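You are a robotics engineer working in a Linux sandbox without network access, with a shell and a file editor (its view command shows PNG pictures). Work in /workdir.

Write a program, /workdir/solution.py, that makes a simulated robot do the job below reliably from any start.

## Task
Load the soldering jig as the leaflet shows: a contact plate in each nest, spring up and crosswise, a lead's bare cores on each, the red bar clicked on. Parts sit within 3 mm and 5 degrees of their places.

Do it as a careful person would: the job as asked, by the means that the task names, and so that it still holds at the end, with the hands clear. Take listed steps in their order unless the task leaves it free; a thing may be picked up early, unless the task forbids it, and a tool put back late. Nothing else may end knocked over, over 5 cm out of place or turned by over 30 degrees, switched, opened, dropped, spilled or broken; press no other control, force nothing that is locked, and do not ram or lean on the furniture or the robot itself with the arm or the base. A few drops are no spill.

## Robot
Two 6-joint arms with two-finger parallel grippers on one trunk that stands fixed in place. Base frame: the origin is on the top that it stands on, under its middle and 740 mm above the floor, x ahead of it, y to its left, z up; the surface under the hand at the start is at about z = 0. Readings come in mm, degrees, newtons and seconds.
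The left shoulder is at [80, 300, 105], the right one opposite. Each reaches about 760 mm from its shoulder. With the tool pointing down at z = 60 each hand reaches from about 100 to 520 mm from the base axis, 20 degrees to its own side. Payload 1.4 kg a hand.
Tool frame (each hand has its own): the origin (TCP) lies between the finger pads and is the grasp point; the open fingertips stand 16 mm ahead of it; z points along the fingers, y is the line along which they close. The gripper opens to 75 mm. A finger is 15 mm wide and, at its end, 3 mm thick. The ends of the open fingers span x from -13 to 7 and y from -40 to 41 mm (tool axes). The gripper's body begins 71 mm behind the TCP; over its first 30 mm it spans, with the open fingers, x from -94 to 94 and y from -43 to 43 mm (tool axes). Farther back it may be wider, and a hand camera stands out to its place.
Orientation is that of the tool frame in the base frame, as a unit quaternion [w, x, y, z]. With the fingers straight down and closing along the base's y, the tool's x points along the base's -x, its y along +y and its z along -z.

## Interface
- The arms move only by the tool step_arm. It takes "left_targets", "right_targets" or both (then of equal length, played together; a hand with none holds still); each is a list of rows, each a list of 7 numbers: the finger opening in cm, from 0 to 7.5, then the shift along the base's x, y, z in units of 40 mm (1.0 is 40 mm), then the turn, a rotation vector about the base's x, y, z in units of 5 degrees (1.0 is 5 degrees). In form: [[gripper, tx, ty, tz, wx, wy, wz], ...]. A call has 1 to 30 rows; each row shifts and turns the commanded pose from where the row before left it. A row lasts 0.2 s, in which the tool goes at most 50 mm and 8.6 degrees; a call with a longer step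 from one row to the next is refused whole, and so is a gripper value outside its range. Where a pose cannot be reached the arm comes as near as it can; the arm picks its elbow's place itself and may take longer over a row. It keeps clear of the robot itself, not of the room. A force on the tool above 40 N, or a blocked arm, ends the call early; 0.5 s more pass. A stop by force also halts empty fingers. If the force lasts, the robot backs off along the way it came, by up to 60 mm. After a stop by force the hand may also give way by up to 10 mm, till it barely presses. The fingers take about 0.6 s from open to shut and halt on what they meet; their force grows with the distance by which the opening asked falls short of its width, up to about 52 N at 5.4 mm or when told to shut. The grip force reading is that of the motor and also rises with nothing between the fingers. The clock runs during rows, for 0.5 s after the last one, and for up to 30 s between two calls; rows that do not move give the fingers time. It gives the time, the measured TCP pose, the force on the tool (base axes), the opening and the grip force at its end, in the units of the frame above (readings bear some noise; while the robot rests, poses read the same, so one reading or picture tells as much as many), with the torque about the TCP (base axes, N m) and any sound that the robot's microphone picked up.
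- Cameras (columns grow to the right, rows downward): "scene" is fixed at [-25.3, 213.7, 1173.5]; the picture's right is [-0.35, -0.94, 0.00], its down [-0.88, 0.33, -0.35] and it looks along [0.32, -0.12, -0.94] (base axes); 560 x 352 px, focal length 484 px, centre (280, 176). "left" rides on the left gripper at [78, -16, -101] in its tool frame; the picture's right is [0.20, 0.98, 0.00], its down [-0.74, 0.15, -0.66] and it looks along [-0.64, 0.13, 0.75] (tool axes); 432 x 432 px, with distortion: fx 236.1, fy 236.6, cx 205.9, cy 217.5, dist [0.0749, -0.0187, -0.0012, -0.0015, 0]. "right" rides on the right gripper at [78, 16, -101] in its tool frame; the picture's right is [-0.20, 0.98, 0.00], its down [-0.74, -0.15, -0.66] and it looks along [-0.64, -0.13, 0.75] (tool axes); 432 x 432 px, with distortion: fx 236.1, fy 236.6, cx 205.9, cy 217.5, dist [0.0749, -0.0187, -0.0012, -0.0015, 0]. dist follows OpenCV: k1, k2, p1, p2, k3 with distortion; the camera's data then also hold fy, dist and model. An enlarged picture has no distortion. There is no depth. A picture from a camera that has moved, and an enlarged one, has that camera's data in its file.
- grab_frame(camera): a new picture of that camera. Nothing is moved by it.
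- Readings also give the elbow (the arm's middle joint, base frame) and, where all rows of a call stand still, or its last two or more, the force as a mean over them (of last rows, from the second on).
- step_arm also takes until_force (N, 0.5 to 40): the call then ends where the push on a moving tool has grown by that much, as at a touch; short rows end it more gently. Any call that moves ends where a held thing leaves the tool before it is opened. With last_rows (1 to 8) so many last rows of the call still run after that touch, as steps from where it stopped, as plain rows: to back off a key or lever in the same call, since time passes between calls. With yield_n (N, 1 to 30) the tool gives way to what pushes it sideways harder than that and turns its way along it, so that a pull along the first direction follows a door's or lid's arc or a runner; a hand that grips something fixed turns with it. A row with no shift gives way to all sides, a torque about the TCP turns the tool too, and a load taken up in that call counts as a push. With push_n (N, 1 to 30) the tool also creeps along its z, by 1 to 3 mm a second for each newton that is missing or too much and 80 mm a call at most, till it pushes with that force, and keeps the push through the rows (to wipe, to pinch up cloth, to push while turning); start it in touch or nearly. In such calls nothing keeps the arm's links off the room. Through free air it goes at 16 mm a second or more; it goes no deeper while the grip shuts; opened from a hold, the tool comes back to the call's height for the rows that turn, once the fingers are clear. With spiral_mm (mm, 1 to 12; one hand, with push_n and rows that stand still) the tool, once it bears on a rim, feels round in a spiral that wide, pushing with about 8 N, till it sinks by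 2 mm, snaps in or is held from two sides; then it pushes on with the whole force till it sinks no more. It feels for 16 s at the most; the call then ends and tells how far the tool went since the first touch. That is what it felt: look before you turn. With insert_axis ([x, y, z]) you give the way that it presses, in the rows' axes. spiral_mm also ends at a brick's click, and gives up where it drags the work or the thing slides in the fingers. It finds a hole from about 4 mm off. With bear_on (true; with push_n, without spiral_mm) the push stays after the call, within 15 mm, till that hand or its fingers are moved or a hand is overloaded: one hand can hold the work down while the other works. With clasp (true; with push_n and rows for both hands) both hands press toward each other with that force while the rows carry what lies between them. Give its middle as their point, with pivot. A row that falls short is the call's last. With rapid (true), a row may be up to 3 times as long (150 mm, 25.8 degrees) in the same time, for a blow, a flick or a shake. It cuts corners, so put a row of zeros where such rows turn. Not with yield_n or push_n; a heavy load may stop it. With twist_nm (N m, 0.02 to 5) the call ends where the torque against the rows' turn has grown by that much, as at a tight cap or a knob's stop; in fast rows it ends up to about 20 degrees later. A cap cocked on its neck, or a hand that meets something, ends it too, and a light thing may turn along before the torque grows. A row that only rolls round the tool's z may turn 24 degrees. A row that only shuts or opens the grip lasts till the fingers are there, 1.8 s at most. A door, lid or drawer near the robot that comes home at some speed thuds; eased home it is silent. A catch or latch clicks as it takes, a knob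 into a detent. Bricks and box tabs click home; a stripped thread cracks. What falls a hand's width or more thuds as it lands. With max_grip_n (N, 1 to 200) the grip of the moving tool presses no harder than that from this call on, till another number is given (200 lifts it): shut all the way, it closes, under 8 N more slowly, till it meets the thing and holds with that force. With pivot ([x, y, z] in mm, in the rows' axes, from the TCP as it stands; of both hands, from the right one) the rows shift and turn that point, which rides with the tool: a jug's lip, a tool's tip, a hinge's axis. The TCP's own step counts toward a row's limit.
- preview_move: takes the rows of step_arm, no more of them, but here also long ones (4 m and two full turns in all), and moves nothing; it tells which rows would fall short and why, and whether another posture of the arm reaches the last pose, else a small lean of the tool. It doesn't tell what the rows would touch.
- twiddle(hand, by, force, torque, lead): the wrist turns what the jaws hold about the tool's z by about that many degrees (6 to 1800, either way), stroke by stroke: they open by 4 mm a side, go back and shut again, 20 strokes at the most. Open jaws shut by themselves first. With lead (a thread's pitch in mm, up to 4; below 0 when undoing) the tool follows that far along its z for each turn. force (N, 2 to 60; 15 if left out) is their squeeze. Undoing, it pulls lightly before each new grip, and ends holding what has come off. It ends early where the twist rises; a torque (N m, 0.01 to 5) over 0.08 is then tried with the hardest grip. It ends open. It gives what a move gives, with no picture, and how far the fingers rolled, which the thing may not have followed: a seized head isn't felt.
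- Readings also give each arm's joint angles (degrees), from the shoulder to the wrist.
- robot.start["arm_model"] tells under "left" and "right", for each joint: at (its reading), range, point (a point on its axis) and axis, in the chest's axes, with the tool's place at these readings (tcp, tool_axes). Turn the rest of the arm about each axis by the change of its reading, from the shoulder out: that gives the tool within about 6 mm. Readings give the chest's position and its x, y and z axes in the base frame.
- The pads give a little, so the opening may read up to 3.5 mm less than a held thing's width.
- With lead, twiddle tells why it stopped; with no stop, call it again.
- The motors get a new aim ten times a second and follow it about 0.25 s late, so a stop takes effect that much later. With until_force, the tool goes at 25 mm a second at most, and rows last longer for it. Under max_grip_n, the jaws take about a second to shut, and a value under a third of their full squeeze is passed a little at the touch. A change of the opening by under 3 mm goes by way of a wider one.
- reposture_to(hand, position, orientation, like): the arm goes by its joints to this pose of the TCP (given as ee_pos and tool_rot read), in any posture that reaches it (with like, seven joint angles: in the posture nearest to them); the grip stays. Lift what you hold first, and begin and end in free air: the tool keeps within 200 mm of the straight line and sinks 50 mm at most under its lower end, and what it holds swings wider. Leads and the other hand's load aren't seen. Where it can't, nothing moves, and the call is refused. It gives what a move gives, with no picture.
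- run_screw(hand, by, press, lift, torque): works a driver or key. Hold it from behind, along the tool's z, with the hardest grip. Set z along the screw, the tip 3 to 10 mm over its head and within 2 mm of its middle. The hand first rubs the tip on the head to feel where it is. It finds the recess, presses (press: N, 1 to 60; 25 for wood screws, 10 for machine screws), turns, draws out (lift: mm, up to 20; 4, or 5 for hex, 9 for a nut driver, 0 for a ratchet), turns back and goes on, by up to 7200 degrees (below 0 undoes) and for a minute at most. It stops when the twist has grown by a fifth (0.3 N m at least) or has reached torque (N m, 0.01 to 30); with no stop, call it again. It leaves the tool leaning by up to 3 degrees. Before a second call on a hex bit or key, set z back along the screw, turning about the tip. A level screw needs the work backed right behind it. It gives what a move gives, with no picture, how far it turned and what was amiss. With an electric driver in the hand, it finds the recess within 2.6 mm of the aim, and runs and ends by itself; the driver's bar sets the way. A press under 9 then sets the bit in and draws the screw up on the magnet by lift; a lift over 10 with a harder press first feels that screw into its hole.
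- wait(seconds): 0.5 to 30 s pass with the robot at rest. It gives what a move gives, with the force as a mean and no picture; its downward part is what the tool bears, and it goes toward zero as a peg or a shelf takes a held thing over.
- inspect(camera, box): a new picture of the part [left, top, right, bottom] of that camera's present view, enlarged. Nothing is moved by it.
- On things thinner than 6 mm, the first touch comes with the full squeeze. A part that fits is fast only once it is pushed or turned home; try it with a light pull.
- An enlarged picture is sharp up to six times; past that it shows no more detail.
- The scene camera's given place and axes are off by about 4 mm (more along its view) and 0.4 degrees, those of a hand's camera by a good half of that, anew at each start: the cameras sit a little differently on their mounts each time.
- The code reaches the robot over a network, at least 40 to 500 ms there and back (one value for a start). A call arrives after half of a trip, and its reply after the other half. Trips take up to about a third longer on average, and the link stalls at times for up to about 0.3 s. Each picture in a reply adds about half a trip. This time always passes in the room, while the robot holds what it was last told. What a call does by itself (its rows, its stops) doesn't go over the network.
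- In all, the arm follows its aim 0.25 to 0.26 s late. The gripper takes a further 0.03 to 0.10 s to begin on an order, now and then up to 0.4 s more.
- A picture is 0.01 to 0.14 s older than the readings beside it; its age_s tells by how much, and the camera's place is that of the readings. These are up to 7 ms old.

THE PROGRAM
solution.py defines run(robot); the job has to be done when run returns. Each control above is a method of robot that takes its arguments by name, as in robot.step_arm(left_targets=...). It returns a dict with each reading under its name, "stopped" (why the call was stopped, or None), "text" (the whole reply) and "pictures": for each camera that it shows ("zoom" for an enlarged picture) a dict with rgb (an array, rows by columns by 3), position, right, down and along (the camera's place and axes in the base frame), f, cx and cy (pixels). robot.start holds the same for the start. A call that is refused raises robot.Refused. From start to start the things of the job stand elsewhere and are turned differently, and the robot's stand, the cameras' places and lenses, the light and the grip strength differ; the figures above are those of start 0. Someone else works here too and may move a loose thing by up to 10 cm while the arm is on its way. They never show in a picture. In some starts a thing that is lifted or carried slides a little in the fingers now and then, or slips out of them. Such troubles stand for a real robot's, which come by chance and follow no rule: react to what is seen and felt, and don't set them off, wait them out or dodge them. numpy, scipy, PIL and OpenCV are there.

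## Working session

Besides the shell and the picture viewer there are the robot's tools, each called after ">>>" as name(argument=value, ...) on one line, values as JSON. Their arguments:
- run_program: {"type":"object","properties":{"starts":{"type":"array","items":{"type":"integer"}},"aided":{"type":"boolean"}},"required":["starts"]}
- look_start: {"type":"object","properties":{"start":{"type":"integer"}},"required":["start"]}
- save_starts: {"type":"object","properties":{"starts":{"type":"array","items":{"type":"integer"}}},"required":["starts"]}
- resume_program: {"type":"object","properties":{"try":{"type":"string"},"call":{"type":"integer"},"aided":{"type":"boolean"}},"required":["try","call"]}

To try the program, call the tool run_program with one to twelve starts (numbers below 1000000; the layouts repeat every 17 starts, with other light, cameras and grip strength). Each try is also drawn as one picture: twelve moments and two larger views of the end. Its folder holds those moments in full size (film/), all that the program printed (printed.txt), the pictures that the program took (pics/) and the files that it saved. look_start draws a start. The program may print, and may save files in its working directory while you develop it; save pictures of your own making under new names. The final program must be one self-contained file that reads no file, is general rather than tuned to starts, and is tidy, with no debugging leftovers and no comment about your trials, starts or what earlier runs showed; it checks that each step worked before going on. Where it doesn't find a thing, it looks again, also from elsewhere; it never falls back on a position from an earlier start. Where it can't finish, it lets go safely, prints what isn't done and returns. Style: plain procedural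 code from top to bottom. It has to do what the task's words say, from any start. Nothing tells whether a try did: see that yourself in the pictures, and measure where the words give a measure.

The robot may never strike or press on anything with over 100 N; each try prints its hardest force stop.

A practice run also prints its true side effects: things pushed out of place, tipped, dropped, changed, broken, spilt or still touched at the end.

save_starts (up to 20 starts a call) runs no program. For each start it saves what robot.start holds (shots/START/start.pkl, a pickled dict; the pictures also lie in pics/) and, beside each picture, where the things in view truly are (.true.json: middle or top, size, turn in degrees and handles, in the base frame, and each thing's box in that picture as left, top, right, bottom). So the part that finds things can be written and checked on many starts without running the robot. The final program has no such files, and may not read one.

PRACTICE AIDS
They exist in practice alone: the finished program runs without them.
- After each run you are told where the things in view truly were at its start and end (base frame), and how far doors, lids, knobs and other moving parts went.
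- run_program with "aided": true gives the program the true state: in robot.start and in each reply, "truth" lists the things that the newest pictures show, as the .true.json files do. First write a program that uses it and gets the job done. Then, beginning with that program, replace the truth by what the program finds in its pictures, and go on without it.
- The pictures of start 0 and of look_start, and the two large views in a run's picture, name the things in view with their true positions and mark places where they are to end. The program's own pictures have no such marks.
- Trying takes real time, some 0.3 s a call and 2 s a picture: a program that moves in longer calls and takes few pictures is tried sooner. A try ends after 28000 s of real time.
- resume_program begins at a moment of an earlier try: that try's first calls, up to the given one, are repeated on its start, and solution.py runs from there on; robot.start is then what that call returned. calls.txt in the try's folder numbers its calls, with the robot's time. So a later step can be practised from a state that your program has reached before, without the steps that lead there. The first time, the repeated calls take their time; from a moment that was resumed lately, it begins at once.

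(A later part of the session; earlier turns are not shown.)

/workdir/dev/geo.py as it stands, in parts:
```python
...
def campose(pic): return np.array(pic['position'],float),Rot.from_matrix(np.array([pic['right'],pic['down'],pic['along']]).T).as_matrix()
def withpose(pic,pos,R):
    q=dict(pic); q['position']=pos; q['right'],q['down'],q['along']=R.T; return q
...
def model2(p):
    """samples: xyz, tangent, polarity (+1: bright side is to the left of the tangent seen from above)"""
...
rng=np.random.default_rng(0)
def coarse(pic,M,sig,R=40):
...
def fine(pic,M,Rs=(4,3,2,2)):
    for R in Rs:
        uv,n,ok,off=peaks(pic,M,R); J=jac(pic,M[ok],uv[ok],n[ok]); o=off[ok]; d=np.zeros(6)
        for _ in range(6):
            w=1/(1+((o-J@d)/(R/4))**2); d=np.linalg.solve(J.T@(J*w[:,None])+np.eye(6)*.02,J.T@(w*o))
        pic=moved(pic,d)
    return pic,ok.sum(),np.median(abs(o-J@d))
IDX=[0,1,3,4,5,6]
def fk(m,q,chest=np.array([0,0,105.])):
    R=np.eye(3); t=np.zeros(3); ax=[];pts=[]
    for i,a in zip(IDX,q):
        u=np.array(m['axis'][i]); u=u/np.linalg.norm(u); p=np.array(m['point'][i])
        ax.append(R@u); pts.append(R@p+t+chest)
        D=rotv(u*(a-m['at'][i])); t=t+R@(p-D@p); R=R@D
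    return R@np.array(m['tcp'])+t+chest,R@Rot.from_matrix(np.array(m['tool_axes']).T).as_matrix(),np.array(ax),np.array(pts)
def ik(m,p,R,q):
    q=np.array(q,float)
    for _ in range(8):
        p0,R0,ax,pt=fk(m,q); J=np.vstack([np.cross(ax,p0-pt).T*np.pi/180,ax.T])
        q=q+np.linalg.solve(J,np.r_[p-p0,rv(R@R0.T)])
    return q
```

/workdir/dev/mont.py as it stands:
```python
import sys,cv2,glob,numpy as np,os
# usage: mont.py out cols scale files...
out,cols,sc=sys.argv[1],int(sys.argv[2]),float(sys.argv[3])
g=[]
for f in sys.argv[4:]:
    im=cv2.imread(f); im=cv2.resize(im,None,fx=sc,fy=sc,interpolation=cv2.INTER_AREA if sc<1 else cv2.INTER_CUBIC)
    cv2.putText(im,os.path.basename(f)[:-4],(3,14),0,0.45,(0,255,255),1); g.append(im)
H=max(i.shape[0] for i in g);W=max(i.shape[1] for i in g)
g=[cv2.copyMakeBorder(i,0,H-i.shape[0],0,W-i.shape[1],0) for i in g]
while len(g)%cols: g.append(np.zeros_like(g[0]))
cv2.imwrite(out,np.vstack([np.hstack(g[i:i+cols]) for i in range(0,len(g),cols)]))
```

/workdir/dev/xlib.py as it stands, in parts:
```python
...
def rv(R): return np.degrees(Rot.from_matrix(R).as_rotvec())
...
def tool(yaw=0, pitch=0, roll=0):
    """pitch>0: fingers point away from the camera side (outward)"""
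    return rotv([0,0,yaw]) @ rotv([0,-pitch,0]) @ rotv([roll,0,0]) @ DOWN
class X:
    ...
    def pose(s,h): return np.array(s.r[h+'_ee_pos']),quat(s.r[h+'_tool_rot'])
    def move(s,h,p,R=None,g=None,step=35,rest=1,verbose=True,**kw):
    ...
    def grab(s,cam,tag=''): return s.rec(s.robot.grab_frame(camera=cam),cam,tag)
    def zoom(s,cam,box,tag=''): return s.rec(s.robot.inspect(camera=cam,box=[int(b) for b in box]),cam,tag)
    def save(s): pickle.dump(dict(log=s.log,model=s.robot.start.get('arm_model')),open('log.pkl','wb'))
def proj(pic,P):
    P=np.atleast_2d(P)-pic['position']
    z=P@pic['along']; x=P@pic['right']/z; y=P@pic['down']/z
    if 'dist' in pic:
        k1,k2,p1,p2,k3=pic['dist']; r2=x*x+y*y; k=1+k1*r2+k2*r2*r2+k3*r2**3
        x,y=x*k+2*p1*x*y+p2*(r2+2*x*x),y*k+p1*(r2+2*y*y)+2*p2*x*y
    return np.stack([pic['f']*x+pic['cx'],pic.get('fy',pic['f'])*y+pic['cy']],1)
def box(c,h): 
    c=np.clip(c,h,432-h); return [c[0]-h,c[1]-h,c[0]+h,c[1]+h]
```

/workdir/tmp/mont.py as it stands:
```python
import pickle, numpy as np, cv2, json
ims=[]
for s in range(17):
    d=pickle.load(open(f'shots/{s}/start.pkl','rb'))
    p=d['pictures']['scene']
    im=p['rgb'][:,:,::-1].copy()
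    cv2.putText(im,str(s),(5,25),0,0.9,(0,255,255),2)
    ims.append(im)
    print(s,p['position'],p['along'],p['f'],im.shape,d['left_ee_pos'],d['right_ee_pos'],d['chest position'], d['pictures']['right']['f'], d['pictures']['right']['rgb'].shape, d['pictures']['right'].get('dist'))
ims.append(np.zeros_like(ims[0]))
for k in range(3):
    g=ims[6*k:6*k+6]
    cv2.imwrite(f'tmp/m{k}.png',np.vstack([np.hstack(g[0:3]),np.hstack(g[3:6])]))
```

View /workdir/tmp/a.png

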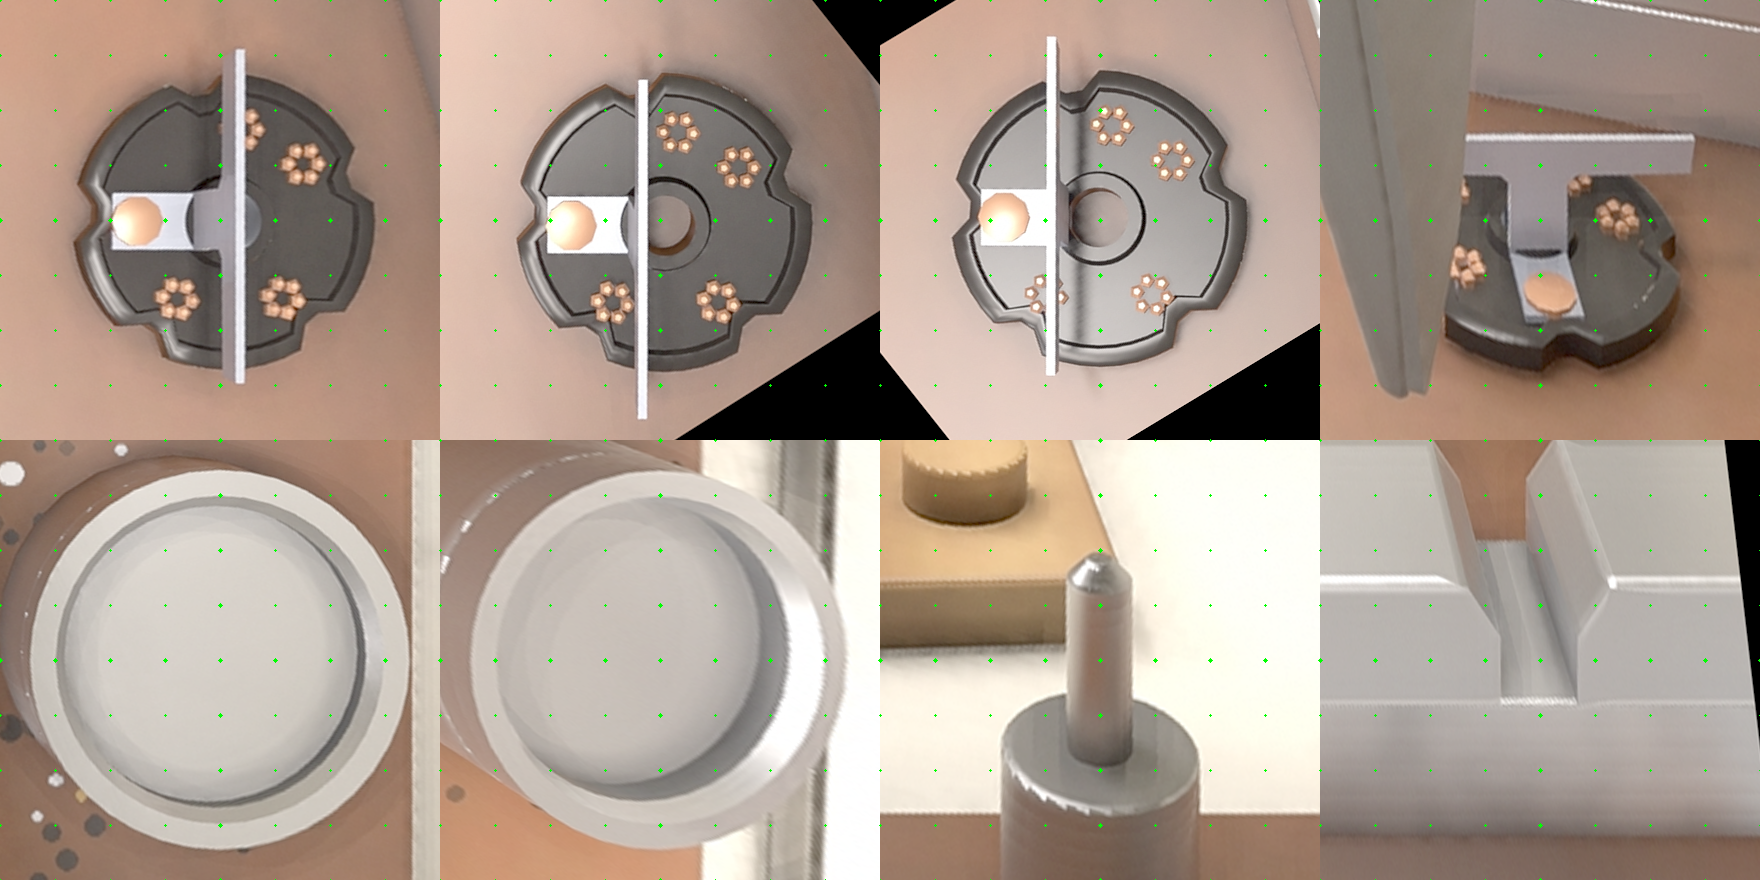

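```bash
cd /workdir
cat > solution.py <<'E'
import sys,time; sys.path.insert(0,'/workdir/dev')
from geo import *
def run(robot):
    x=X(robot); t0=time.time()
    T={}
    def note(tr):
        for t in tr or []: T[(t['name'],tuple(t['centre']))]=t
    note(robot.start['truth'])
    for p,yaw in (([300,-100,130],40),([250,-250,130],0),([200,-400,130],-50)):
        x.move('right',p,tool(yaw),verbose=False); x.grab('right'); note(x.log[-1]['truth'])
    pl=[t for t in T.values() if 'riveted' in t['name']]
    print(len(pl),[(t['centre'],t['yaw'],t['tilt']) for t in pl])
    for t in pl:
        if t['tilt']>5:
            c=np.array(t['centre']); az=np.degrees(np.arctan2(c[1]+300,c[0]-60))
            for yaw in (az-70,az+70):
                x.move('right',[c[0],c[1],90],tool(yaw),verbose=False); pic=x.grab('right')
                x.zoom('right',box(proj(pic,c)[0],45),'plate')
    if abs(robot.start['right_ee_pos'][0]-160)<5:
        x.move('right',[300,-300,100],tool(0),verbose=False)
        for g in (7.5,3,1.2,0):
            x.move('right',[300,-300,100],tool(0),g=g,rest=5); x.grab('right','finger'); x.zoom('right',box([206,190],50 if g<2 else 90),'finger')
        p=x.grab('scene'); c=proj(p,[300,-300,130])[0]; x.zoom('scene',[c[0]-46,c[1]-29,c[0]+47,c[1]+30],'finger')
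    x.save()
E
```

```text
(no output)
```

>>> run_program(starts=[6,4,10], aided=true)

```text
start 6: the program ran to its end; ended at 31 s after 33 calls; force stops 0; side effects: none; picture: runs/010_start6/film.png
truly, at the start (base frame, mm): riveted contact plate middle [402.0, -273.0, 7.0], turned -79.0 degrees; stripped lead middle [230.0, 394.0, 5.0], turned -57.0 degrees; riveted contact plate middle [328.0, -313.0, 5.0], turned 12.0 degrees; stripped lead middle [222.0, 73.0, 5.0], turned 91.0 degrees; riveted contact plate middle [191.0, -444.0, 12.0], turned 113.0 degrees; stripped lead middle [239.0, 212.0, 21.0], turned -94.0 degrees; riveted contact plate middle [288.0, -457.0, 7.0], turned -26.0 degrees; stripped lead middle [236.0, 166.0, 21.0], turned -94.0 degrees; clamp bar middle [321.0, -545.0, 14.0], turned 5.0 degrees; plate board middle [194.0, -384.0, 9.0], turned -92.0 degrees; lead rack middle [238.0, 212.0, 11.0], turned -94.0 degrees; taped grommet carton middle [600.0, 400.0, 43.0], turned -94.0 degrees; plate board middle [380.0, -375.0, 9.0], turned -86.0 degrees; shut rosin tin middle [580.0, -610.0, 11.0], turned -65.0 degrees
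truly, at the end (base frame, mm): riveted contact plate middle [402.0, -273.0, 7.0], turned -79.0 degrees; stripped lead middle [230.0, 394.0, 5.0], turned -57.0 degrees; riveted contact plate middle [328.0, -313.0, 5.0], turned 12.0 degrees; stripped lead middle [222.0, 73.0, 5.0], turned 91.0 degrees; riveted contact plate middle [191.0, -444.0, 12.0], turned 113.0 degrees; stripped lead middle [239.0, 212.0, 21.0], turned -94.0 degrees; riveted contact plate middle [288.0, -457.0, 7.0], turned -26.0 degrees; stripped lead middle [236.0, 166.0, 21.0], turned -94.0 degrees; riveted contact plate middle [292.0, -121.0, 19.0], turned 104.0 degrees; stripped lead middle [395.0, -63.0, 17.0], turned -3.0 degrees; clamp bar middle [321.0, -545.0, 14.0], turned 5.0 degrees; plate board middle [380.0, -375.0, 9.0], turned -86.0 degrees; plate board middle [194.0, -384.0, 9.0], turned -92.0 degrees; lead rack middle [238.0, 212.0, 11.0], turned -94.0 degrees; taped grommet carton middle [600.0, 400.0, 43.0], turned -94.0 degrees; leaflet middle [589.0, -124.0, 133.0], turned -92.0 degrees
5 [([402.0, -273.0, 7.0], -79.0, 0), ([328.0, -313.0, 5.0], 12.0, 146), ([191.0, -444.0, 12.0], 113.0, 26), ([288.0, -457.0, 7.0], -26.0, 0), ([292.0, -121.0, 19.0], 104.0, 0)]
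!! None ['row 7 (row 7: joint 6 at its end (1 is at the shoulder); short by 9.0 mm and 8.0 degrees)']
t 23.9 right [ 300. -300.  100.] err [-3.4 -1.6  0.8] [ 0.92 -0.11 -0.11] q [-0.9, 2.0, 0.0, 108.1, 69.8, 89.1, -0.8] F [-1.2, 0.1, -0.7] w 75.0
t 26.1 right [ 300. -300.  100.] err [-3.3 -1.4  0.9] [ 0.92 -0.23 -0.11] q [-0.9, 2.0, 0.0, 108.0, 69.8, 89.1, -0.7] F [-1.2, 0.2, -0.8] w 30.6
t 28.3 right [ 300. -300.  100.] err [-3.2 -1.3  0.9] [ 0.92 -0.23 -0.11] q [-0.8, 2.0, 0.0, 108.0, 69.8, 89.1, -0.7] F [-1.3, -0.6, -0.2] w 11.5
t 30.4 right [ 300. -300.  100.] err [-3.2 -1.4  0.8] [ 0.92 -0.23 -0.11] q [-0.9, 2.1, 0.0, 108.0, 69.8, 89.1, -0.7] F [-1.4, -0.9, -0.7] w 0.0

start 4: the program ran to its end; ended at 15 s after 12 calls; force stops 0; side effects: none; picture: runs/010_start4/film.png
truly, at the start (base frame, mm): riveted contact plate middle [380.0, 151.0, 19.0], turned 115.0 degrees; stripped lead middle [310.0, 660.0, 21.0], turned -88.0 degrees; riveted contact plate middle [408.0, -105.0, 14.0], turned -2.0 degrees; riveted contact plate middle [262.0, -91.0, 7.0], turned -164.0 degrees; stripped lead middle [260.0, 725.0, 5.0], turned 83.0 degrees; riveted contact plate middle [349.0, 269.0, 19.0], turned -71.0 degrees; stripped lead middle [314.0, 519.0, 21.0], turned -88.0 degrees; riveted contact plate middle [479.0, -52.0, 7.0], turned 102.0 degrees; stripped lead middle [316.0, 472.0, 21.0], turned -88.0 degrees; clamp bar middle [373.0, -221.0, 14.0], turned -32.0 degrees; leaflet middle [638.0, 260.0, 133.0], turned -92.0 degrees; shut rosin tin middle [630.0, -260.0, 11.0], turned -65.0 degrees; lead rack middle [312.0, 566.0, 11.0], turned -88.0 degrees; plate board middle [423.0, -9.0, 9.0], turned -92.0 degrees; plate board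 middle [320.0, -15.0, 9.0], turned -90.0 degrees; half-used wire spool middle [660.0, -150.0, 14.0], turned 110.0 degrees
truly, at the end (base frame, mm): riveted contact plate middle [380.0, 151.0, 19.0], turned 115.0 degrees; stripped lead middle [310.0, 660.0, 21.0], turned -88.0 degrees; riveted contact plate middle [408.0, -105.0, 14.0], turned -2.0 degrees; riveted contact plate middle [262.0, -91.0, 7.0], turned -164.0 degrees; stripped lead middle [260.0, 725.0, 5.0], turned 83.0 degrees; riveted contact plate middle [349.0, 269.0, 19.0], turned -71.0 degrees; stripped lead middle [314.0, 519.0, 21.0], turned -88.0 degrees; riveted contact plate middle [479.0, -52.0, 7.0], turned 102.0 degrees; stripped lead middle [316.0, 472.0, 21.0], turned -88.0 degrees; clamp bar middle [373.0, -221.0, 14.0], turned -32.0 degrees; plate board middle [423.0, -9.0, 9.0], turned -92.0 degrees; plate board middle [320.0, -15.0, 9.0], turned -90.0 degrees; leaflet middle [638.0, 260.0, 133.0], turned -92.0 degrees; half-used wire spool middle [660.0, -150.0, 14.0], turned 110.0 degrees; shut rosin tin middle [630.0, -260.0, 11.0], turned -65.0 degrees; lead rack middle [312.0, 566.0, 11.0], turned -88.0 degrees
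5 [([380.0, 151.0, 19.0], 115.0, 0), ([408.0, -105.0, 14.0], -2.0, 85), ([262.0, -91.0, 7.0], -164.0, 0), ([349.0, 269.0, 19.0], -71.0, 0), ([479.0, -52.0, 7.0], 102.0, 0)]

start 10: the program ran to its end; ended at 29 s after 24 calls; force stops 0; side effects: none; picture: runs/010_start10/film.png
truly, at the start (base frame, mm): riveted contact plate middle [466.0, -168.0, 13.0], turned -178.0 degrees; stripped lead middle [140.0, 520.0, 5.0], turned 10.0 degrees; riveted contact plate middle [328.0, -295.0, 23.0], turned 41.0 degrees; stripped lead middle [256.0, 385.0, 21.0], turned -75.0 degrees; riveted contact plate middle [446.0, -275.0, 21.0], turned 140.0 degrees; stripped lead middle [268.0, 339.0, 21.0], turned -75.0 degrees; riveted contact plate middle [282.0, -340.0, 7.0], turned -102.0 degrees; stripped lead middle [280.0, 294.0, 21.0], turned -75.0 degrees; riveted contact plate middle [339.0, 22.0, 19.0], turned 1.0 degrees; stripped lead middle [208.0, 25.0, 17.0], turned -177.0 degrees; clamp bar middle [299.0, -411.0, 14.0], turned -178.0 degrees; plate board middle [428.0, -267.0, 9.0], turned -68.0 degrees; plate board middle [320.0, -306.0, 9.0], turned -92.0 degrees; lead rack middle [268.0, 339.0, 11.0], turned -75.0 degrees; half-used wire spool middle [610.0, -400.0, 14.0], turned 110.0 degrees; taped grommet carton middle [600.0, 500.0, 43.0], turned -94.0 degrees
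truly, at the end (base frame, mm): riveted contact plate middle [466.0, -168.0, 13.0], turned -178.0 degrees; stripped lead middle [140.0, 520.0, 5.0], turned 10.0 degrees; riveted contact plate middle [328.0, -295.0, 23.0], turned 41.0 degrees; stripped lead middle [256.0, 385.0, 21.0], turned -75.0 degrees; riveted contact plate middle [446.0, -275.0, 21.0], turned 140.0 degrees; stripped lead middle [268.0, 339.0, 21.0], turned -75.0 degrees; riveted contact plate middle [282.0, -340.0, 7.0], turned -102.0 degrees; stripped lead middle [280.0, 294.0, 21.0], turned -75.0 degrees; riveted contact plate middle [339.0, 22.0, 19.0], turned 1.0 degrees; stripped lead middle [208.0, 25.0, 17.0], turned -177.0 degrees; clamp bar middle [299.0, -411.0, 14.0], turned -178.0 degrees; plate board middle [428.0, -267.0, 9.0], turned -68.0 degrees; plate board middle [320.0, -306.0, 9.0], turned -92.0 degrees; lead rack middle [268.0, 339.0, 11.0], turned -75.0 degrees; half-used wire spool middle [610.0, -400.0, 14.0], turned 110.0 degrees; shut rosin tin middle [580.0, -510.0, 11.0], turned -65.0 degrees
5 [([466.0, -168.0, 13.0], -178.0, 30), ([328.0, -295.0, 23.0], 41.0, 33), ([446.0, -275.0, 21.0], 140.0, 23), ([282.0, -340.0, 7.0], -102.0, 0), ([339.0, 22.0, 19.0], 1.0, 0)]
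!! None ['row 8 (row 8: joint 4 at its end (1 is at the shoulder); short by 2.0 mm and 8.0 degrees)']
```

```bash
cd /workdir; python3 dev/mont.py tmp/a.png 5 0.8 $(ls runs/010*/pics/*zoom.png)
```

```text
(no output)
```

View /workdir/tmp/a.png

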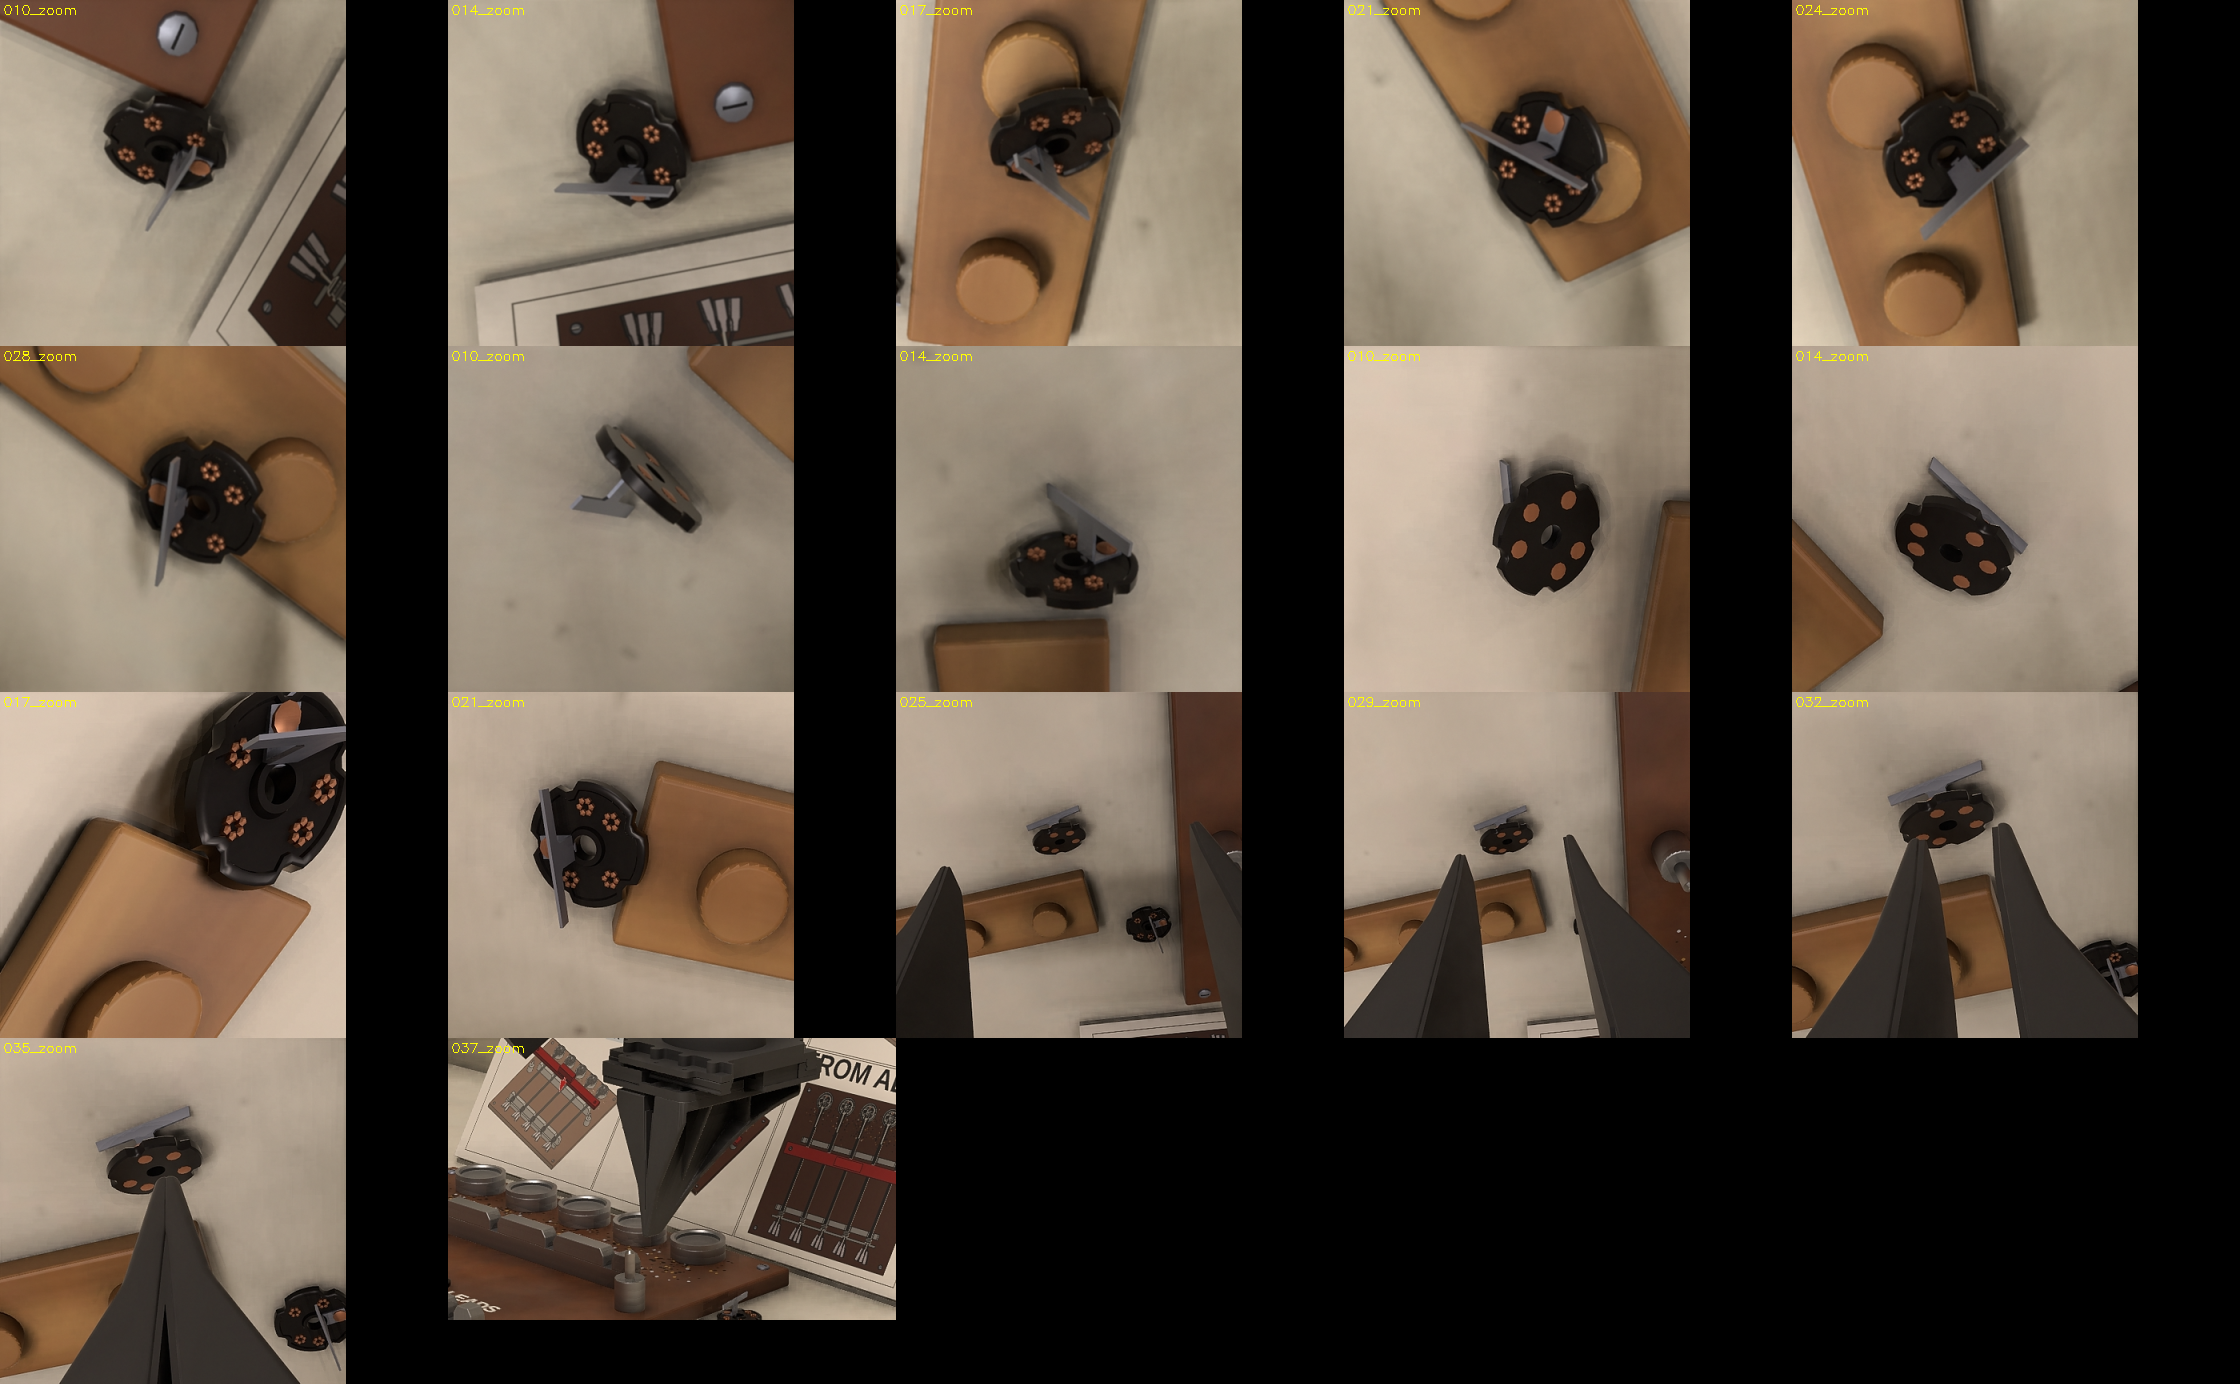

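```bash
cd /workdir
cat > tmp/t.py <<'E'
import sys; sys.path.insert(0,'/workdir/dev')
from geo import *
par,_=pickle.load(open('tmp/ba.pkl','rb')); M=model2(par)
for run,J0 in (('008_start0',[380,0,0]),('008_start2',[330,50,0])):
    D=pickle.load(open(f'runs/{run}/log.pkl','rb')); L=D['log']; m=D['model']['left']; out=pickle.load(open(f'runs/{run}/out.pkl','rb'))
    rel=None; first=None
    for e in L:
        p=dict(e['pic']); p['position']=p['position']-J0; c,C=campose(p)
        if rel is None:
            q=coarse(coarse(p,M,np.array([8,8,5,2,2,2])),M,np.array([2,2,2,1,1,1]),20)
        else: q=withpose(p,c+C@rel[0],C@rel[1])
        q,n,md=fine(q,M,(6,4,3,2,2)); ct,Ct=campose(q); rel=(C.T@(ct-c),C.T@Ct)
        tip=np.array(e['read']['left_ee_pos'])-J0; tt=ct+Ct@C.T@(tip-c)
        if first is None: first=(tt-tip,rv(Ct@C.T)); print(run,first)
        print('%5.1f'%out[int(e['tag'])][0],n,md.round(2),tt-tip-first[0],rv(Ct@C.T)-first[1])
t=json.load(open('shots/4/pics/000_scene.true.json'))['things']; print([x for x in t if x['name']=='leaflet'])
L=pickle.load(open('runs/010_start6/log.pkl','rb'))['log']
for e in L:
    if e['tag']=='finger' and e['cam']=='right' and 'dist' not in e['pic']:
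        p=e['pic']; print(e['read']['right_width'],p['f'],p['cx'],p['cy'])
E
python3 tmp/t.py
```

```text
008_start0 (array([2.27, 5.16, 2.39]), array([ 1.59,  3.24, -3.41]))
  0.0 167 0.17 [0. 0. 0.] [0. 0. 0.]
  0.4 166 0.17 [-0.27  0.49 -0.47] [-0.27 -0.21 -0.01]
  0.8 170 0.19 [0.34 0.35 0.68] [-0.2  -0.13 -0.05]
  1.2 156 0.19 [0.82 0.28 0.97] [-0.29  0.08 -0.08]
  1.6 157 0.17 [0.86 0.5  0.97] [-0.28  0.   -0.05]
  1.2 157 0.17 [0.41 0.15 0.46] [-0.26  0.02 -0.08]
  0.8 161 0.19 [-0.56 -1.14  0.41] [-0.13  0.04 -0.29]
  0.4 157 0.17 [-0.25 -1.52  0.34] [-0.06  0.17 -0.33]
  0.0 170 0.19 [-1.25 -1.3  -0.54] [ 0.2   0.29 -0.35]
 -0.4 165 0.16 [-1.31 -1.53 -0.71] [ 0.19  0.09 -0.3 ]
 -0.8 166 0.19 [-1.3  -1.36 -1.16] [ 0.03  0.07 -0.37]
 -1.2 169 0.16 [-2.9  -1.03 -2.27] [ 0.31  0.32 -0.22]
 -1.6 174 0.14 [-1.92 -1.85 -1.98] [ 0.21 -0.02 -0.3 ]
 -1.2 175 0.16 [-1.36 -0.96 -1.72] [ 0.14 -0.09 -0.15]
 -0.8 164 0.14 [-0.61  0.05 -0.8 ] [-0.08 -0.14 -0.1 ]
 -0.4 169 0.16 [-0.38  0.06 -0.99] [-0.09 -0.1  -0.08]
 -0.0 172 0.17 [-0.19  0.24 -0.49] [-0.14 -0.21 -0.06]
  0.4 171 0.17 [-0.03  0.44 -0.29] [-0.3  -0.24 -0.04]
  0.8 170 0.19 [0.71 0.15 0.92] [-0.03  0.12 -0.09]
  1.2 162 0.17 [0.51 0.24 0.69] [-0.22 -0.02 -0.05]
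  1.6 159 0.18 [1.21 0.86 0.72] [-0.3   0.02 -0.06]
  1.6 159 0.19 [0.8  0.52 0.93] [-0.26 -0.01 -0.03]
  0.0 165 0.21 [-0.98 -1.59 -0.4 ] [ 0.02  0.12 -0.34]
  0.0 167 0.15 [-0.19  0.08 -0.7 ] [-0.03 -0.11 -0.03]
  0.0 163 0.17 [-1.52 -2.36 -0.73] [ 0.07  0.21 -0.39]
008_start2 (array([2.82, 6.4 , 2.99]), array([ 0.67,  2.11, -2.18]))
  0.0 199 0.13 [0. 0. 0.] [0. 0. 0.]
  0.4 186 0.14 [ 0.43 -0.21  0.06] [-0.03 -0.08 -0.02]
  0.8 185 0.12 [0.51 0.1  0.66] [-0.02  0.11 -0.  ]
  1.2 172 0.11 [0.79 0.1  0.52] [-0.09  0.09  0.  ]
  1.6 175 0.13 [1.05 0.04 0.73] [-0.13  0.04  0.02]
  1.2 170 0.13 [ 0.66 -0.65  0.42] [-0.04  0.08 -0.09]
  0.8 174 0.13 [-0.34 -1.56  0.16] [ 0.02  0.15 -0.25]
  0.4 175 0.14 [-0.2  -1.81  0.36] [ 0.06  0.11 -0.28]
  0.0 182 0.11 [-0.67 -1.73 -0.38] [ 0.14  0.17 -0.33]
 -0.4 185 0.14 [-0.93 -1.68 -0.49] [ 0.11  0.12 -0.33]
 -0.8 198 0.15 [-1.13 -1.76 -0.81] [ 0.18  0.23 -0.34]
 -1.2 199 0.15 [-1.51 -1.98 -0.83] [ 0.25  0.18 -0.32]
 -1.6 209 0.17 [-1.48 -2.03 -0.85] [ 0.26  0.23 -0.31]
 -1.2 212 0.16 [-1.09 -1.47 -0.49] [ 0.19  0.13 -0.2 ]
 -0.8 210 0.16 [-0.88 -0.45 -0.55] [ 0.15  0.07 -0.11]
 -0.4 203 0.14 [-0.24 -0.11 -0.22] [ 0.06  0.08 -0.03]
 -0.0 207 0.14 [-0.29  0.22 -0.11] [ 0.07  0.07 -0.03]
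  0.4 191 0.12 [ 0.14 -0.01  0.13] [-0.04  0.02 -0.03]
  0.8 183 0.13 [ 0.44 -0.02  0.37] [-0.01  0.01 -0.01]
  1.2 176 0.11 [0.65 0.07 0.7 ] [-0.12  0.05  0.01]
  1.6 173 0.15 [0.81 0.   0.7 ] [-0.21  0.05  0.02]
  1.6 173 0.14 [ 0.89 -0.06  0.74] [-0.16  0.08  0.  ]
  0.0 190 0.13 [-0.37 -2.11 -0.03] [ 0.12  0.09 -0.31]
  0.0 209 0.15 [0.06 0.2  0.12] [ 0.03  0.06 -0.03]
  0.0 185 0.13 [-0.77 -1.98 -0.34] [ 0.11  0.28 -0.29]
[{'name': 'leaflet', 'centre': [638.0, 260.0, 133.0], 'size': [420.0, 193.0, 265.0], 'yaw': -92.0, 'tilt': 0, 'foot_top_z': [0.0, 265.0], 'box': [231, 107, 385, 226]}]
75.0 573.0 215.3 280.2
30.6 573.0 215.3 280.2
11.5 1023.9 215.2 333.5
0.0 1023.9 215.2 333.5
```

```bash
cd /workdir
cat > solution.py <<'E'
import sys,time; sys.path.insert(0,'/workdir/dev')
from geo import *
def run(robot):
    x=X(robot); M=robot.start['arm_model']; H=('left','right')
    x.move('left',[420,200,90],tool(-60),verbose=False); x.move('right',[420,-200,90],tool(60),verbose=False)
    q0={h:ik(M[h],*x.cmd[h],np.array(x.r[h+'_joint angles'])[IDX]) for h in H}
    def play(seq):
        rows={}
        for h in H:
            pp,Rp=x.cmd[h]; rows[h+'_targets']=[]
            for d in seq:
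                p,Rk,_,_=fk(M[h],q0[h]+d)
                rows[h+'_targets'].append([7.5,*map(float,(p-pp)/40),*map(float,rv(Rk@Rp.T)/5)]); pp,Rp=p,Rk
            x.cmd[h]=(pp,Rp)
        x.r=robot.step_arm(**rows)
        return [np.r_[ik(M[h],*x.pose(h),q0[h])-q0[h]-seq[-1],x.pose(h)[0]-x.cmd[h][0]] for h in H]
    A=np.array([.35,.85,-.55,.45,.45,.45]); rng=np.random.default_rng(1); out=[]
    def dec(a,b,n,rep=1): return [A*(-1)**k*v for k,v in enumerate(np.linspace(a,b,n)) for _ in range(rep)]+[A*0]
    S={'2.5-0.8x10':dec(2.5,.8,10),'1.8-0.7x8':dec(1.8,.7,8),'1.3-0.6x8':dec(1.3,.6,8),'1.8-0.7x16':dec(1.8,.7,16),'1.6-.5x6rep2':dec(1.6,.5,6,2)}
    for i in range(6):
        for k,s in S.items():
            c=rng.normal(0,1,6); u=rng.choice([-1,1],6)*1.2*np.array([1,1.5,1.5,1,1,1])
            e0=play([c+u,c+u,c]); sg=rng.choice([-1,1])
            e=play([c+sg*d for d in s]); out.append((k,u,e0,e))
    pickle.dump(out,open('out.pkl','wb'))
E
```

```text
(no output)
```

>>> run_program(starts=[8,9,13])

```text
start 8: the program ran to its end; ended at 137 s after 62 calls; force stops 0; side effects: none; picture: runs/011_start8/film.png
truly, at the start (base frame, mm): riveted contact plate middle [443.0, 194.0, 19.0], turned 139.0 degrees; stripped lead middle [322.0, 731.0, 5.0], turned -55.0 degrees; stripped lead middle [306.0, 598.0, 21.0], turned -92.0 degrees; riveted contact plate middle [424.0, -227.0, 7.0], turned 72.0 degrees; stripped lead middle [305.0, 551.0, 21.0], turned -92.0 degrees; stripped lead middle [303.0, 504.0, 21.0], turned -92.0 degrees; stripped lead middle [372.0, 285.0, 17.0], turned 180.0 degrees; clamp bar middle [387.0, -145.0, 14.0], turned 10.0 degrees; leaflet middle [640.0, 245.0, 133.0], turned -87.0 degrees; shut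 rosin tin middle [630.0, -260.0, 11.0], turned -65.0 degrees; lead rack middle [304.0, 551.0, 11.0], turned -92.0 degrees; plate board middle [420.0, -15.0, 9.0], turned -90.0 degrees; plate board middle [320.0, -15.0, 9.0], turned -90.0 degrees; half-used wire spool middle [660.0, -150.0, 14.0], turned 110.0 degrees
truly, at the end (base frame, mm): riveted contact plate middle [452.0, 139.0, 19.0], turned 139.0 degrees; stripped lead middle [322.0, 731.0, 5.0], turned -55.0 degrees; riveted contact plate middle [312.0, 124.0, 19.0], turned 4.0 degrees; stripped lead middle [306.0, 598.0, 21.0], turned -92.0 degrees; riveted contact plate middle [424.0, -227.0, 7.0], turned 72.0 degrees; stripped lead middle [305.0, 551.0, 21.0], turned -92.0 degrees; riveted contact plate middle [472.0, -4.0, 7.0], turned 113.0 degrees; stripped lead middle [303.0, 504.0, 21.0], turned -92.0 degrees; stripped lead middle [372.0, 285.0, 17.0], turned 180.0 degrees; clamp bar middle [387.0, -145.0, 14.0], turned 10.0 degrees; plate board middle [420.0, -15.0, 9.0], turned -90.0 degrees; leaflet middle [640.0, 245.0, 133.0], turned -87.0 degrees; plate board middle [320.0, -15.0, 9.0], turned -90.0 degrees; shut rosin tin middle [630.0, -260.0, 11.0], turned -65.0 degrees; half-used wire spool middle [660.0, -150.0, 14.0], turned 110.0 degrees; lead rack middle [304.0, 551.0, 11.0], turned -92.0 degrees

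start 9: the program ran to its end; ended at 132 s after 62 calls; force stops 0; side effects: none; picture: runs/011_start9/film.png
truly, at the start (base frame, mm): riveted contact plate middle [402.0, -123.0, 7.0], turned -145.0 degrees; stripped lead middle [357.0, 632.0, 21.0], turned -93.0 degrees; riveted contact plate middle [366.0, 261.0, 19.0], turned 147.0 degrees; stripped lead middle [355.0, 585.0, 21.0], turned -93.0 degrees; riveted contact plate middle [395.0, -30.0, 7.0], turned -92.0 degrees; stripped lead middle [287.0, 765.0, 5.0], turned 49.0 degrees; riveted contact plate middle [463.0, 198.0, 19.0], turned 57.0 degrees; stripped lead middle [350.0, 491.0, 21.0], turned -93.0 degrees; stripped lead middle [278.0, 391.0, 16.0], turned 120.0 degrees; clamp bar middle [179.0, -227.0, 14.0], turned -88.0 degrees; leaflet middle [637.0, 275.0, 133.0], turned -91.0 degrees; shut rosin tin middle [630.0, -260.0, 11.0], turned -65.0 degrees; lead rack middle [352.0, 538.0, 11.0], turned -93.0 degrees; plate board middle [424.0, -1.0, 9.0], turned -74.0 degrees; plate board middle [320.0, -15.0, 9.0], turned -90.0 degrees; half-used wire spool middle [660.0, -150.0, 14.0], turned 110.0 degrees
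truly, at the end (base frame, mm): riveted contact plate middle [402.0, -123.0, 7.0], turned -145.0 degrees; stripped lead middle [357.0, 632.0, 21.0], turned -93.0 degrees; riveted contact plate middle [366.0, 261.0, 19.0], turned 147.0 degrees; stripped lead middle [355.0, 585.0, 21.0], turned -93.0 degrees; riveted contact plate middle [395.0, -30.0, 7.0], turned -92.0 degrees; stripped lead middle [287.0, 765.0, 5.0], turned 49.0 degrees; riveted contact plate middle [463.0, 198.0, 19.0], turned 57.0 degrees; stripped lead middle [350.0, 491.0, 21.0], turned -93.0 degrees; riveted contact plate middle [503.0, 2.0, 7.0], turned 173.0 degrees; stripped lead middle [278.0, 391.0, 16.0], turned 120.0 degrees; clamp bar middle [179.0, -227.0, 14.0], turned -88.0 degrees; plate board middle [424.0, -1.0, 9.0], turned -74.0 degrees; leaflet middle [637.0, 275.0, 133.0], turned -91.0 degrees; plate board middle [320.0, -15.0, 9.0], turned -90.0 degrees; shut rosin tin middle [630.0, -260.0, 11.0], turned -65.0 degrees; half-used wire spool middle [660.0, -150.0, 14.0], turned 110.0 degrees

start 13: the program ran to its end; ended at 135 s after 62 calls; force stops 0; side effects: none; picture: runs/011_start13/film.png
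truly, at the start (base frame, mm): riveted contact plate middle [459.0, -125.0, 12.0], turned -146.0 degrees; stripped lead middle [214.0, 652.0, 5.0], turned 55.0 degrees; stripped lead middle [320.0, 502.0, 21.0], turned -99.0 degrees; stripped lead middle [313.0, 456.0, 21.0], turned -99.0 degrees; riveted contact plate middle [223.0, -56.0, 7.0], turned 118.0 degrees; stripped lead middle [306.0, 409.0, 21.0], turned -99.0 degrees; riveted contact plate middle [511.0, -19.0, 12.0], turned -58.0 degrees; stripped lead middle [299.0, 363.0, 21.0], turned -99.0 degrees; clamp bar middle [400.0, -279.0, 14.0], turned -23.0 degrees; lead rack middle [312.0, 456.0, 11.0], turned -99.0 degrees; plate board middle [426.0, -113.0, 9.0], turned -87.0 degrees; plate board middle [320.0, -115.0, 9.0], turned -90.0 degrees; shut rosin tin middle [630.0, -360.0, 11.0], turned -65.0 degrees; half-used wire spool middle [660.0, -250.0, 14.0], turned 110.0 degrees; taped grommet carton middle [650.0, 650.0, 43.0], turned -94.0 degrees
truly, at the end (base frame, mm): riveted contact plate middle [459.0, -125.0, 12.0], turned -146.0 degrees; stripped lead middle [214.0, 652.0, 5.0], turned 55.0 degrees; riveted contact plate middle [315.0, 64.0, 19.0], turned -60.0 degrees; stripped lead middle [320.0, 502.0, 21.0], turned -99.0 degrees; riveted contact plate middle [318.0, 186.0, 19.0], turned -52.0 degrees; stripped lead middle [313.0, 456.0, 21.0], turned -99.0 degrees; riveted contact plate middle [223.0, -56.0, 7.0], turned 118.0 degrees; stripped lead middle [306.0, 409.0, 21.0], turned -99.0 degrees; riveted contact plate middle [511.0, -19.0, 12.0], turned -58.0 degrees; stripped lead middle [299.0, 363.0, 21.0], turned -99.0 degrees; clamp bar middle [400.0, -279.0, 14.0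], turned -23.0 degrees; plate board middle [426.0, -113.0, 9.0], turned -87.0 degrees; plate board middle [320.0, -115.0, 9.0], turned -90.0 degrees; leaflet middle [645.0, 137.0, 133.0], turned -89.0 degrees; half-used wire spool middle [660.0, -250.0, 14.0], turned 110.0 degrees; shut rosin tin middle [630.0, -360.0, 11.0], turned -65.0 degrees
```

```bash
cd /workdir; python3 -c "
import pickle,glob,numpy as np
np.set_printoptions(precision=2,suppress=True,linewidth=200)
O=[pickle.load(open(f,'rb')) for f in sorted(glob.glob('runs/011*/out.pkl'))]
for o in O:
  for h in (0,1):
    u=np.array([np.sign(x[1]) for x in o]); e=np.array([x[2][h][:6] for x in o])
    d=(e*u).mean(0); print('dead',d,'res',(e-u*d).std(0),'bias',np.mean([x[3][h] for x in o],0))
for k in dict.fromkeys(x[0] for x in O[0]):
    E=np.vstack([np.array([x[3][h] for x in o if x[0]==k])-np.mean([x[3][h] for x in o],0) for o in O for h in (0,1)])
    print(k,np.sqrt((E**2).mean(0)))
"
```

```text
dead [0.29 0.75 0.52 0.32 0.34 0.26] res [0.13 0.19 0.34 0.25 0.12 0.16] bias [ 0.03  0.13  0.07  0.08 -0.05  0.   -0.74 -0.12 -1.06]
dead [0.34 0.87 0.5  0.2  0.3  0.3 ] res [0.12 0.25 0.32 0.25 0.13 0.16] bias [ 0.08  0.29 -0.15  0.18 -0.1   0.06 -0.44  0.74 -1.14]
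dead [0.28 0.86 0.68 0.3  0.35 0.33] res [0.14 0.27 0.45 0.34 0.1  0.16] bias [ 0.02  0.18  0.05  0.04 -0.    0.06 -0.47 -0.03 -1.25]
dead [0.34 0.89 0.6  0.29 0.28 0.34] res [0.15 0.29 0.44 0.26 0.16 0.2 ] bias [ 0.02  0.25 -0.03 -0.02 -0.04  0.1   0.01  0.32 -1.47]
dead [0.35 0.88 0.5  0.31 0.31 0.32] res [0.1  0.18 0.23 0.18 0.13 0.17] bias [ 0.03  0.26 -0.08 -0.01 -0.05  0.07  0.17 -0.44 -1.36]
dead [0.3  0.79 0.46 0.31 0.25 0.29] res [0.08 0.17 0.3  0.26 0.1  0.15] bias [-0.01  0.03  0.22 -0.1  -0.1   0.1  -0.65  0.11 -1.14]
2.5-0.8x10 [0.07 0.16 0.24 0.22 0.1  0.15 0.6  0.59 0.76]
1.8-0.7x8 [0.1  0.19 0.22 0.18 0.1  0.12 0.66 0.6  1.24]
1.3-0.6x8 [0.1  0.19 0.19 0.14 0.13 0.14 0.63 0.73 1.26]
1.8-0.7x16 [0.1  0.13 0.13 0.14 0.09 0.15 0.58 0.57 0.76]
1.6-.5x6rep2 [0.07 0.18 0.19 0.16 0.11 0.13 0.68 0.64 0.95]
```

```bash
cd /workdir
cat > solution.py <<'E'
import sys,time; sys.path.insert(0,'/workdir/dev')
from geo import *
def run(robot):
    x=X(robot)
    x.move('left',[250,0,130],tool(-5),verbose=False) if False else None
    x.move('right',[250,-450,130],tool(-30),verbose=False)
    x.move('left',[150,560,130],tool(80),verbose=False)
    for g in (7.5,3.5,0):
        for h in ('left','right'):
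            x.move(h,*x.cmd[h],g=g,rest=5,verbose=False); x.grab(h,'finger')
            x.zoom(h,box([206,190],100 if g>1 else 40),'finger')
    # side views of the right fingers from the left camera
    x.move('right',[260,-60,90],tool(0),g=2,verbose=False)
    x.move('left',[260,400,130],tool(0),verbose=False,g=7.5)
    x.move('left',[260,130,70],tool(-90,30),verbose=False)
    p=x.grab('left','side'); x.zoom('left',box(proj(p,[260,-60,110])[0],50),'side')
    x.move('right',[260,-60,90],tool(-45),verbose=False)
    x.move('right',[260,-60,90],tool(90),verbose=False)
    p=x.grab('left','side'); x.zoom('left',box(proj(p,[260,-60,110])[0],50),'side')
    x.save()
E
```

```text
(no output)
```

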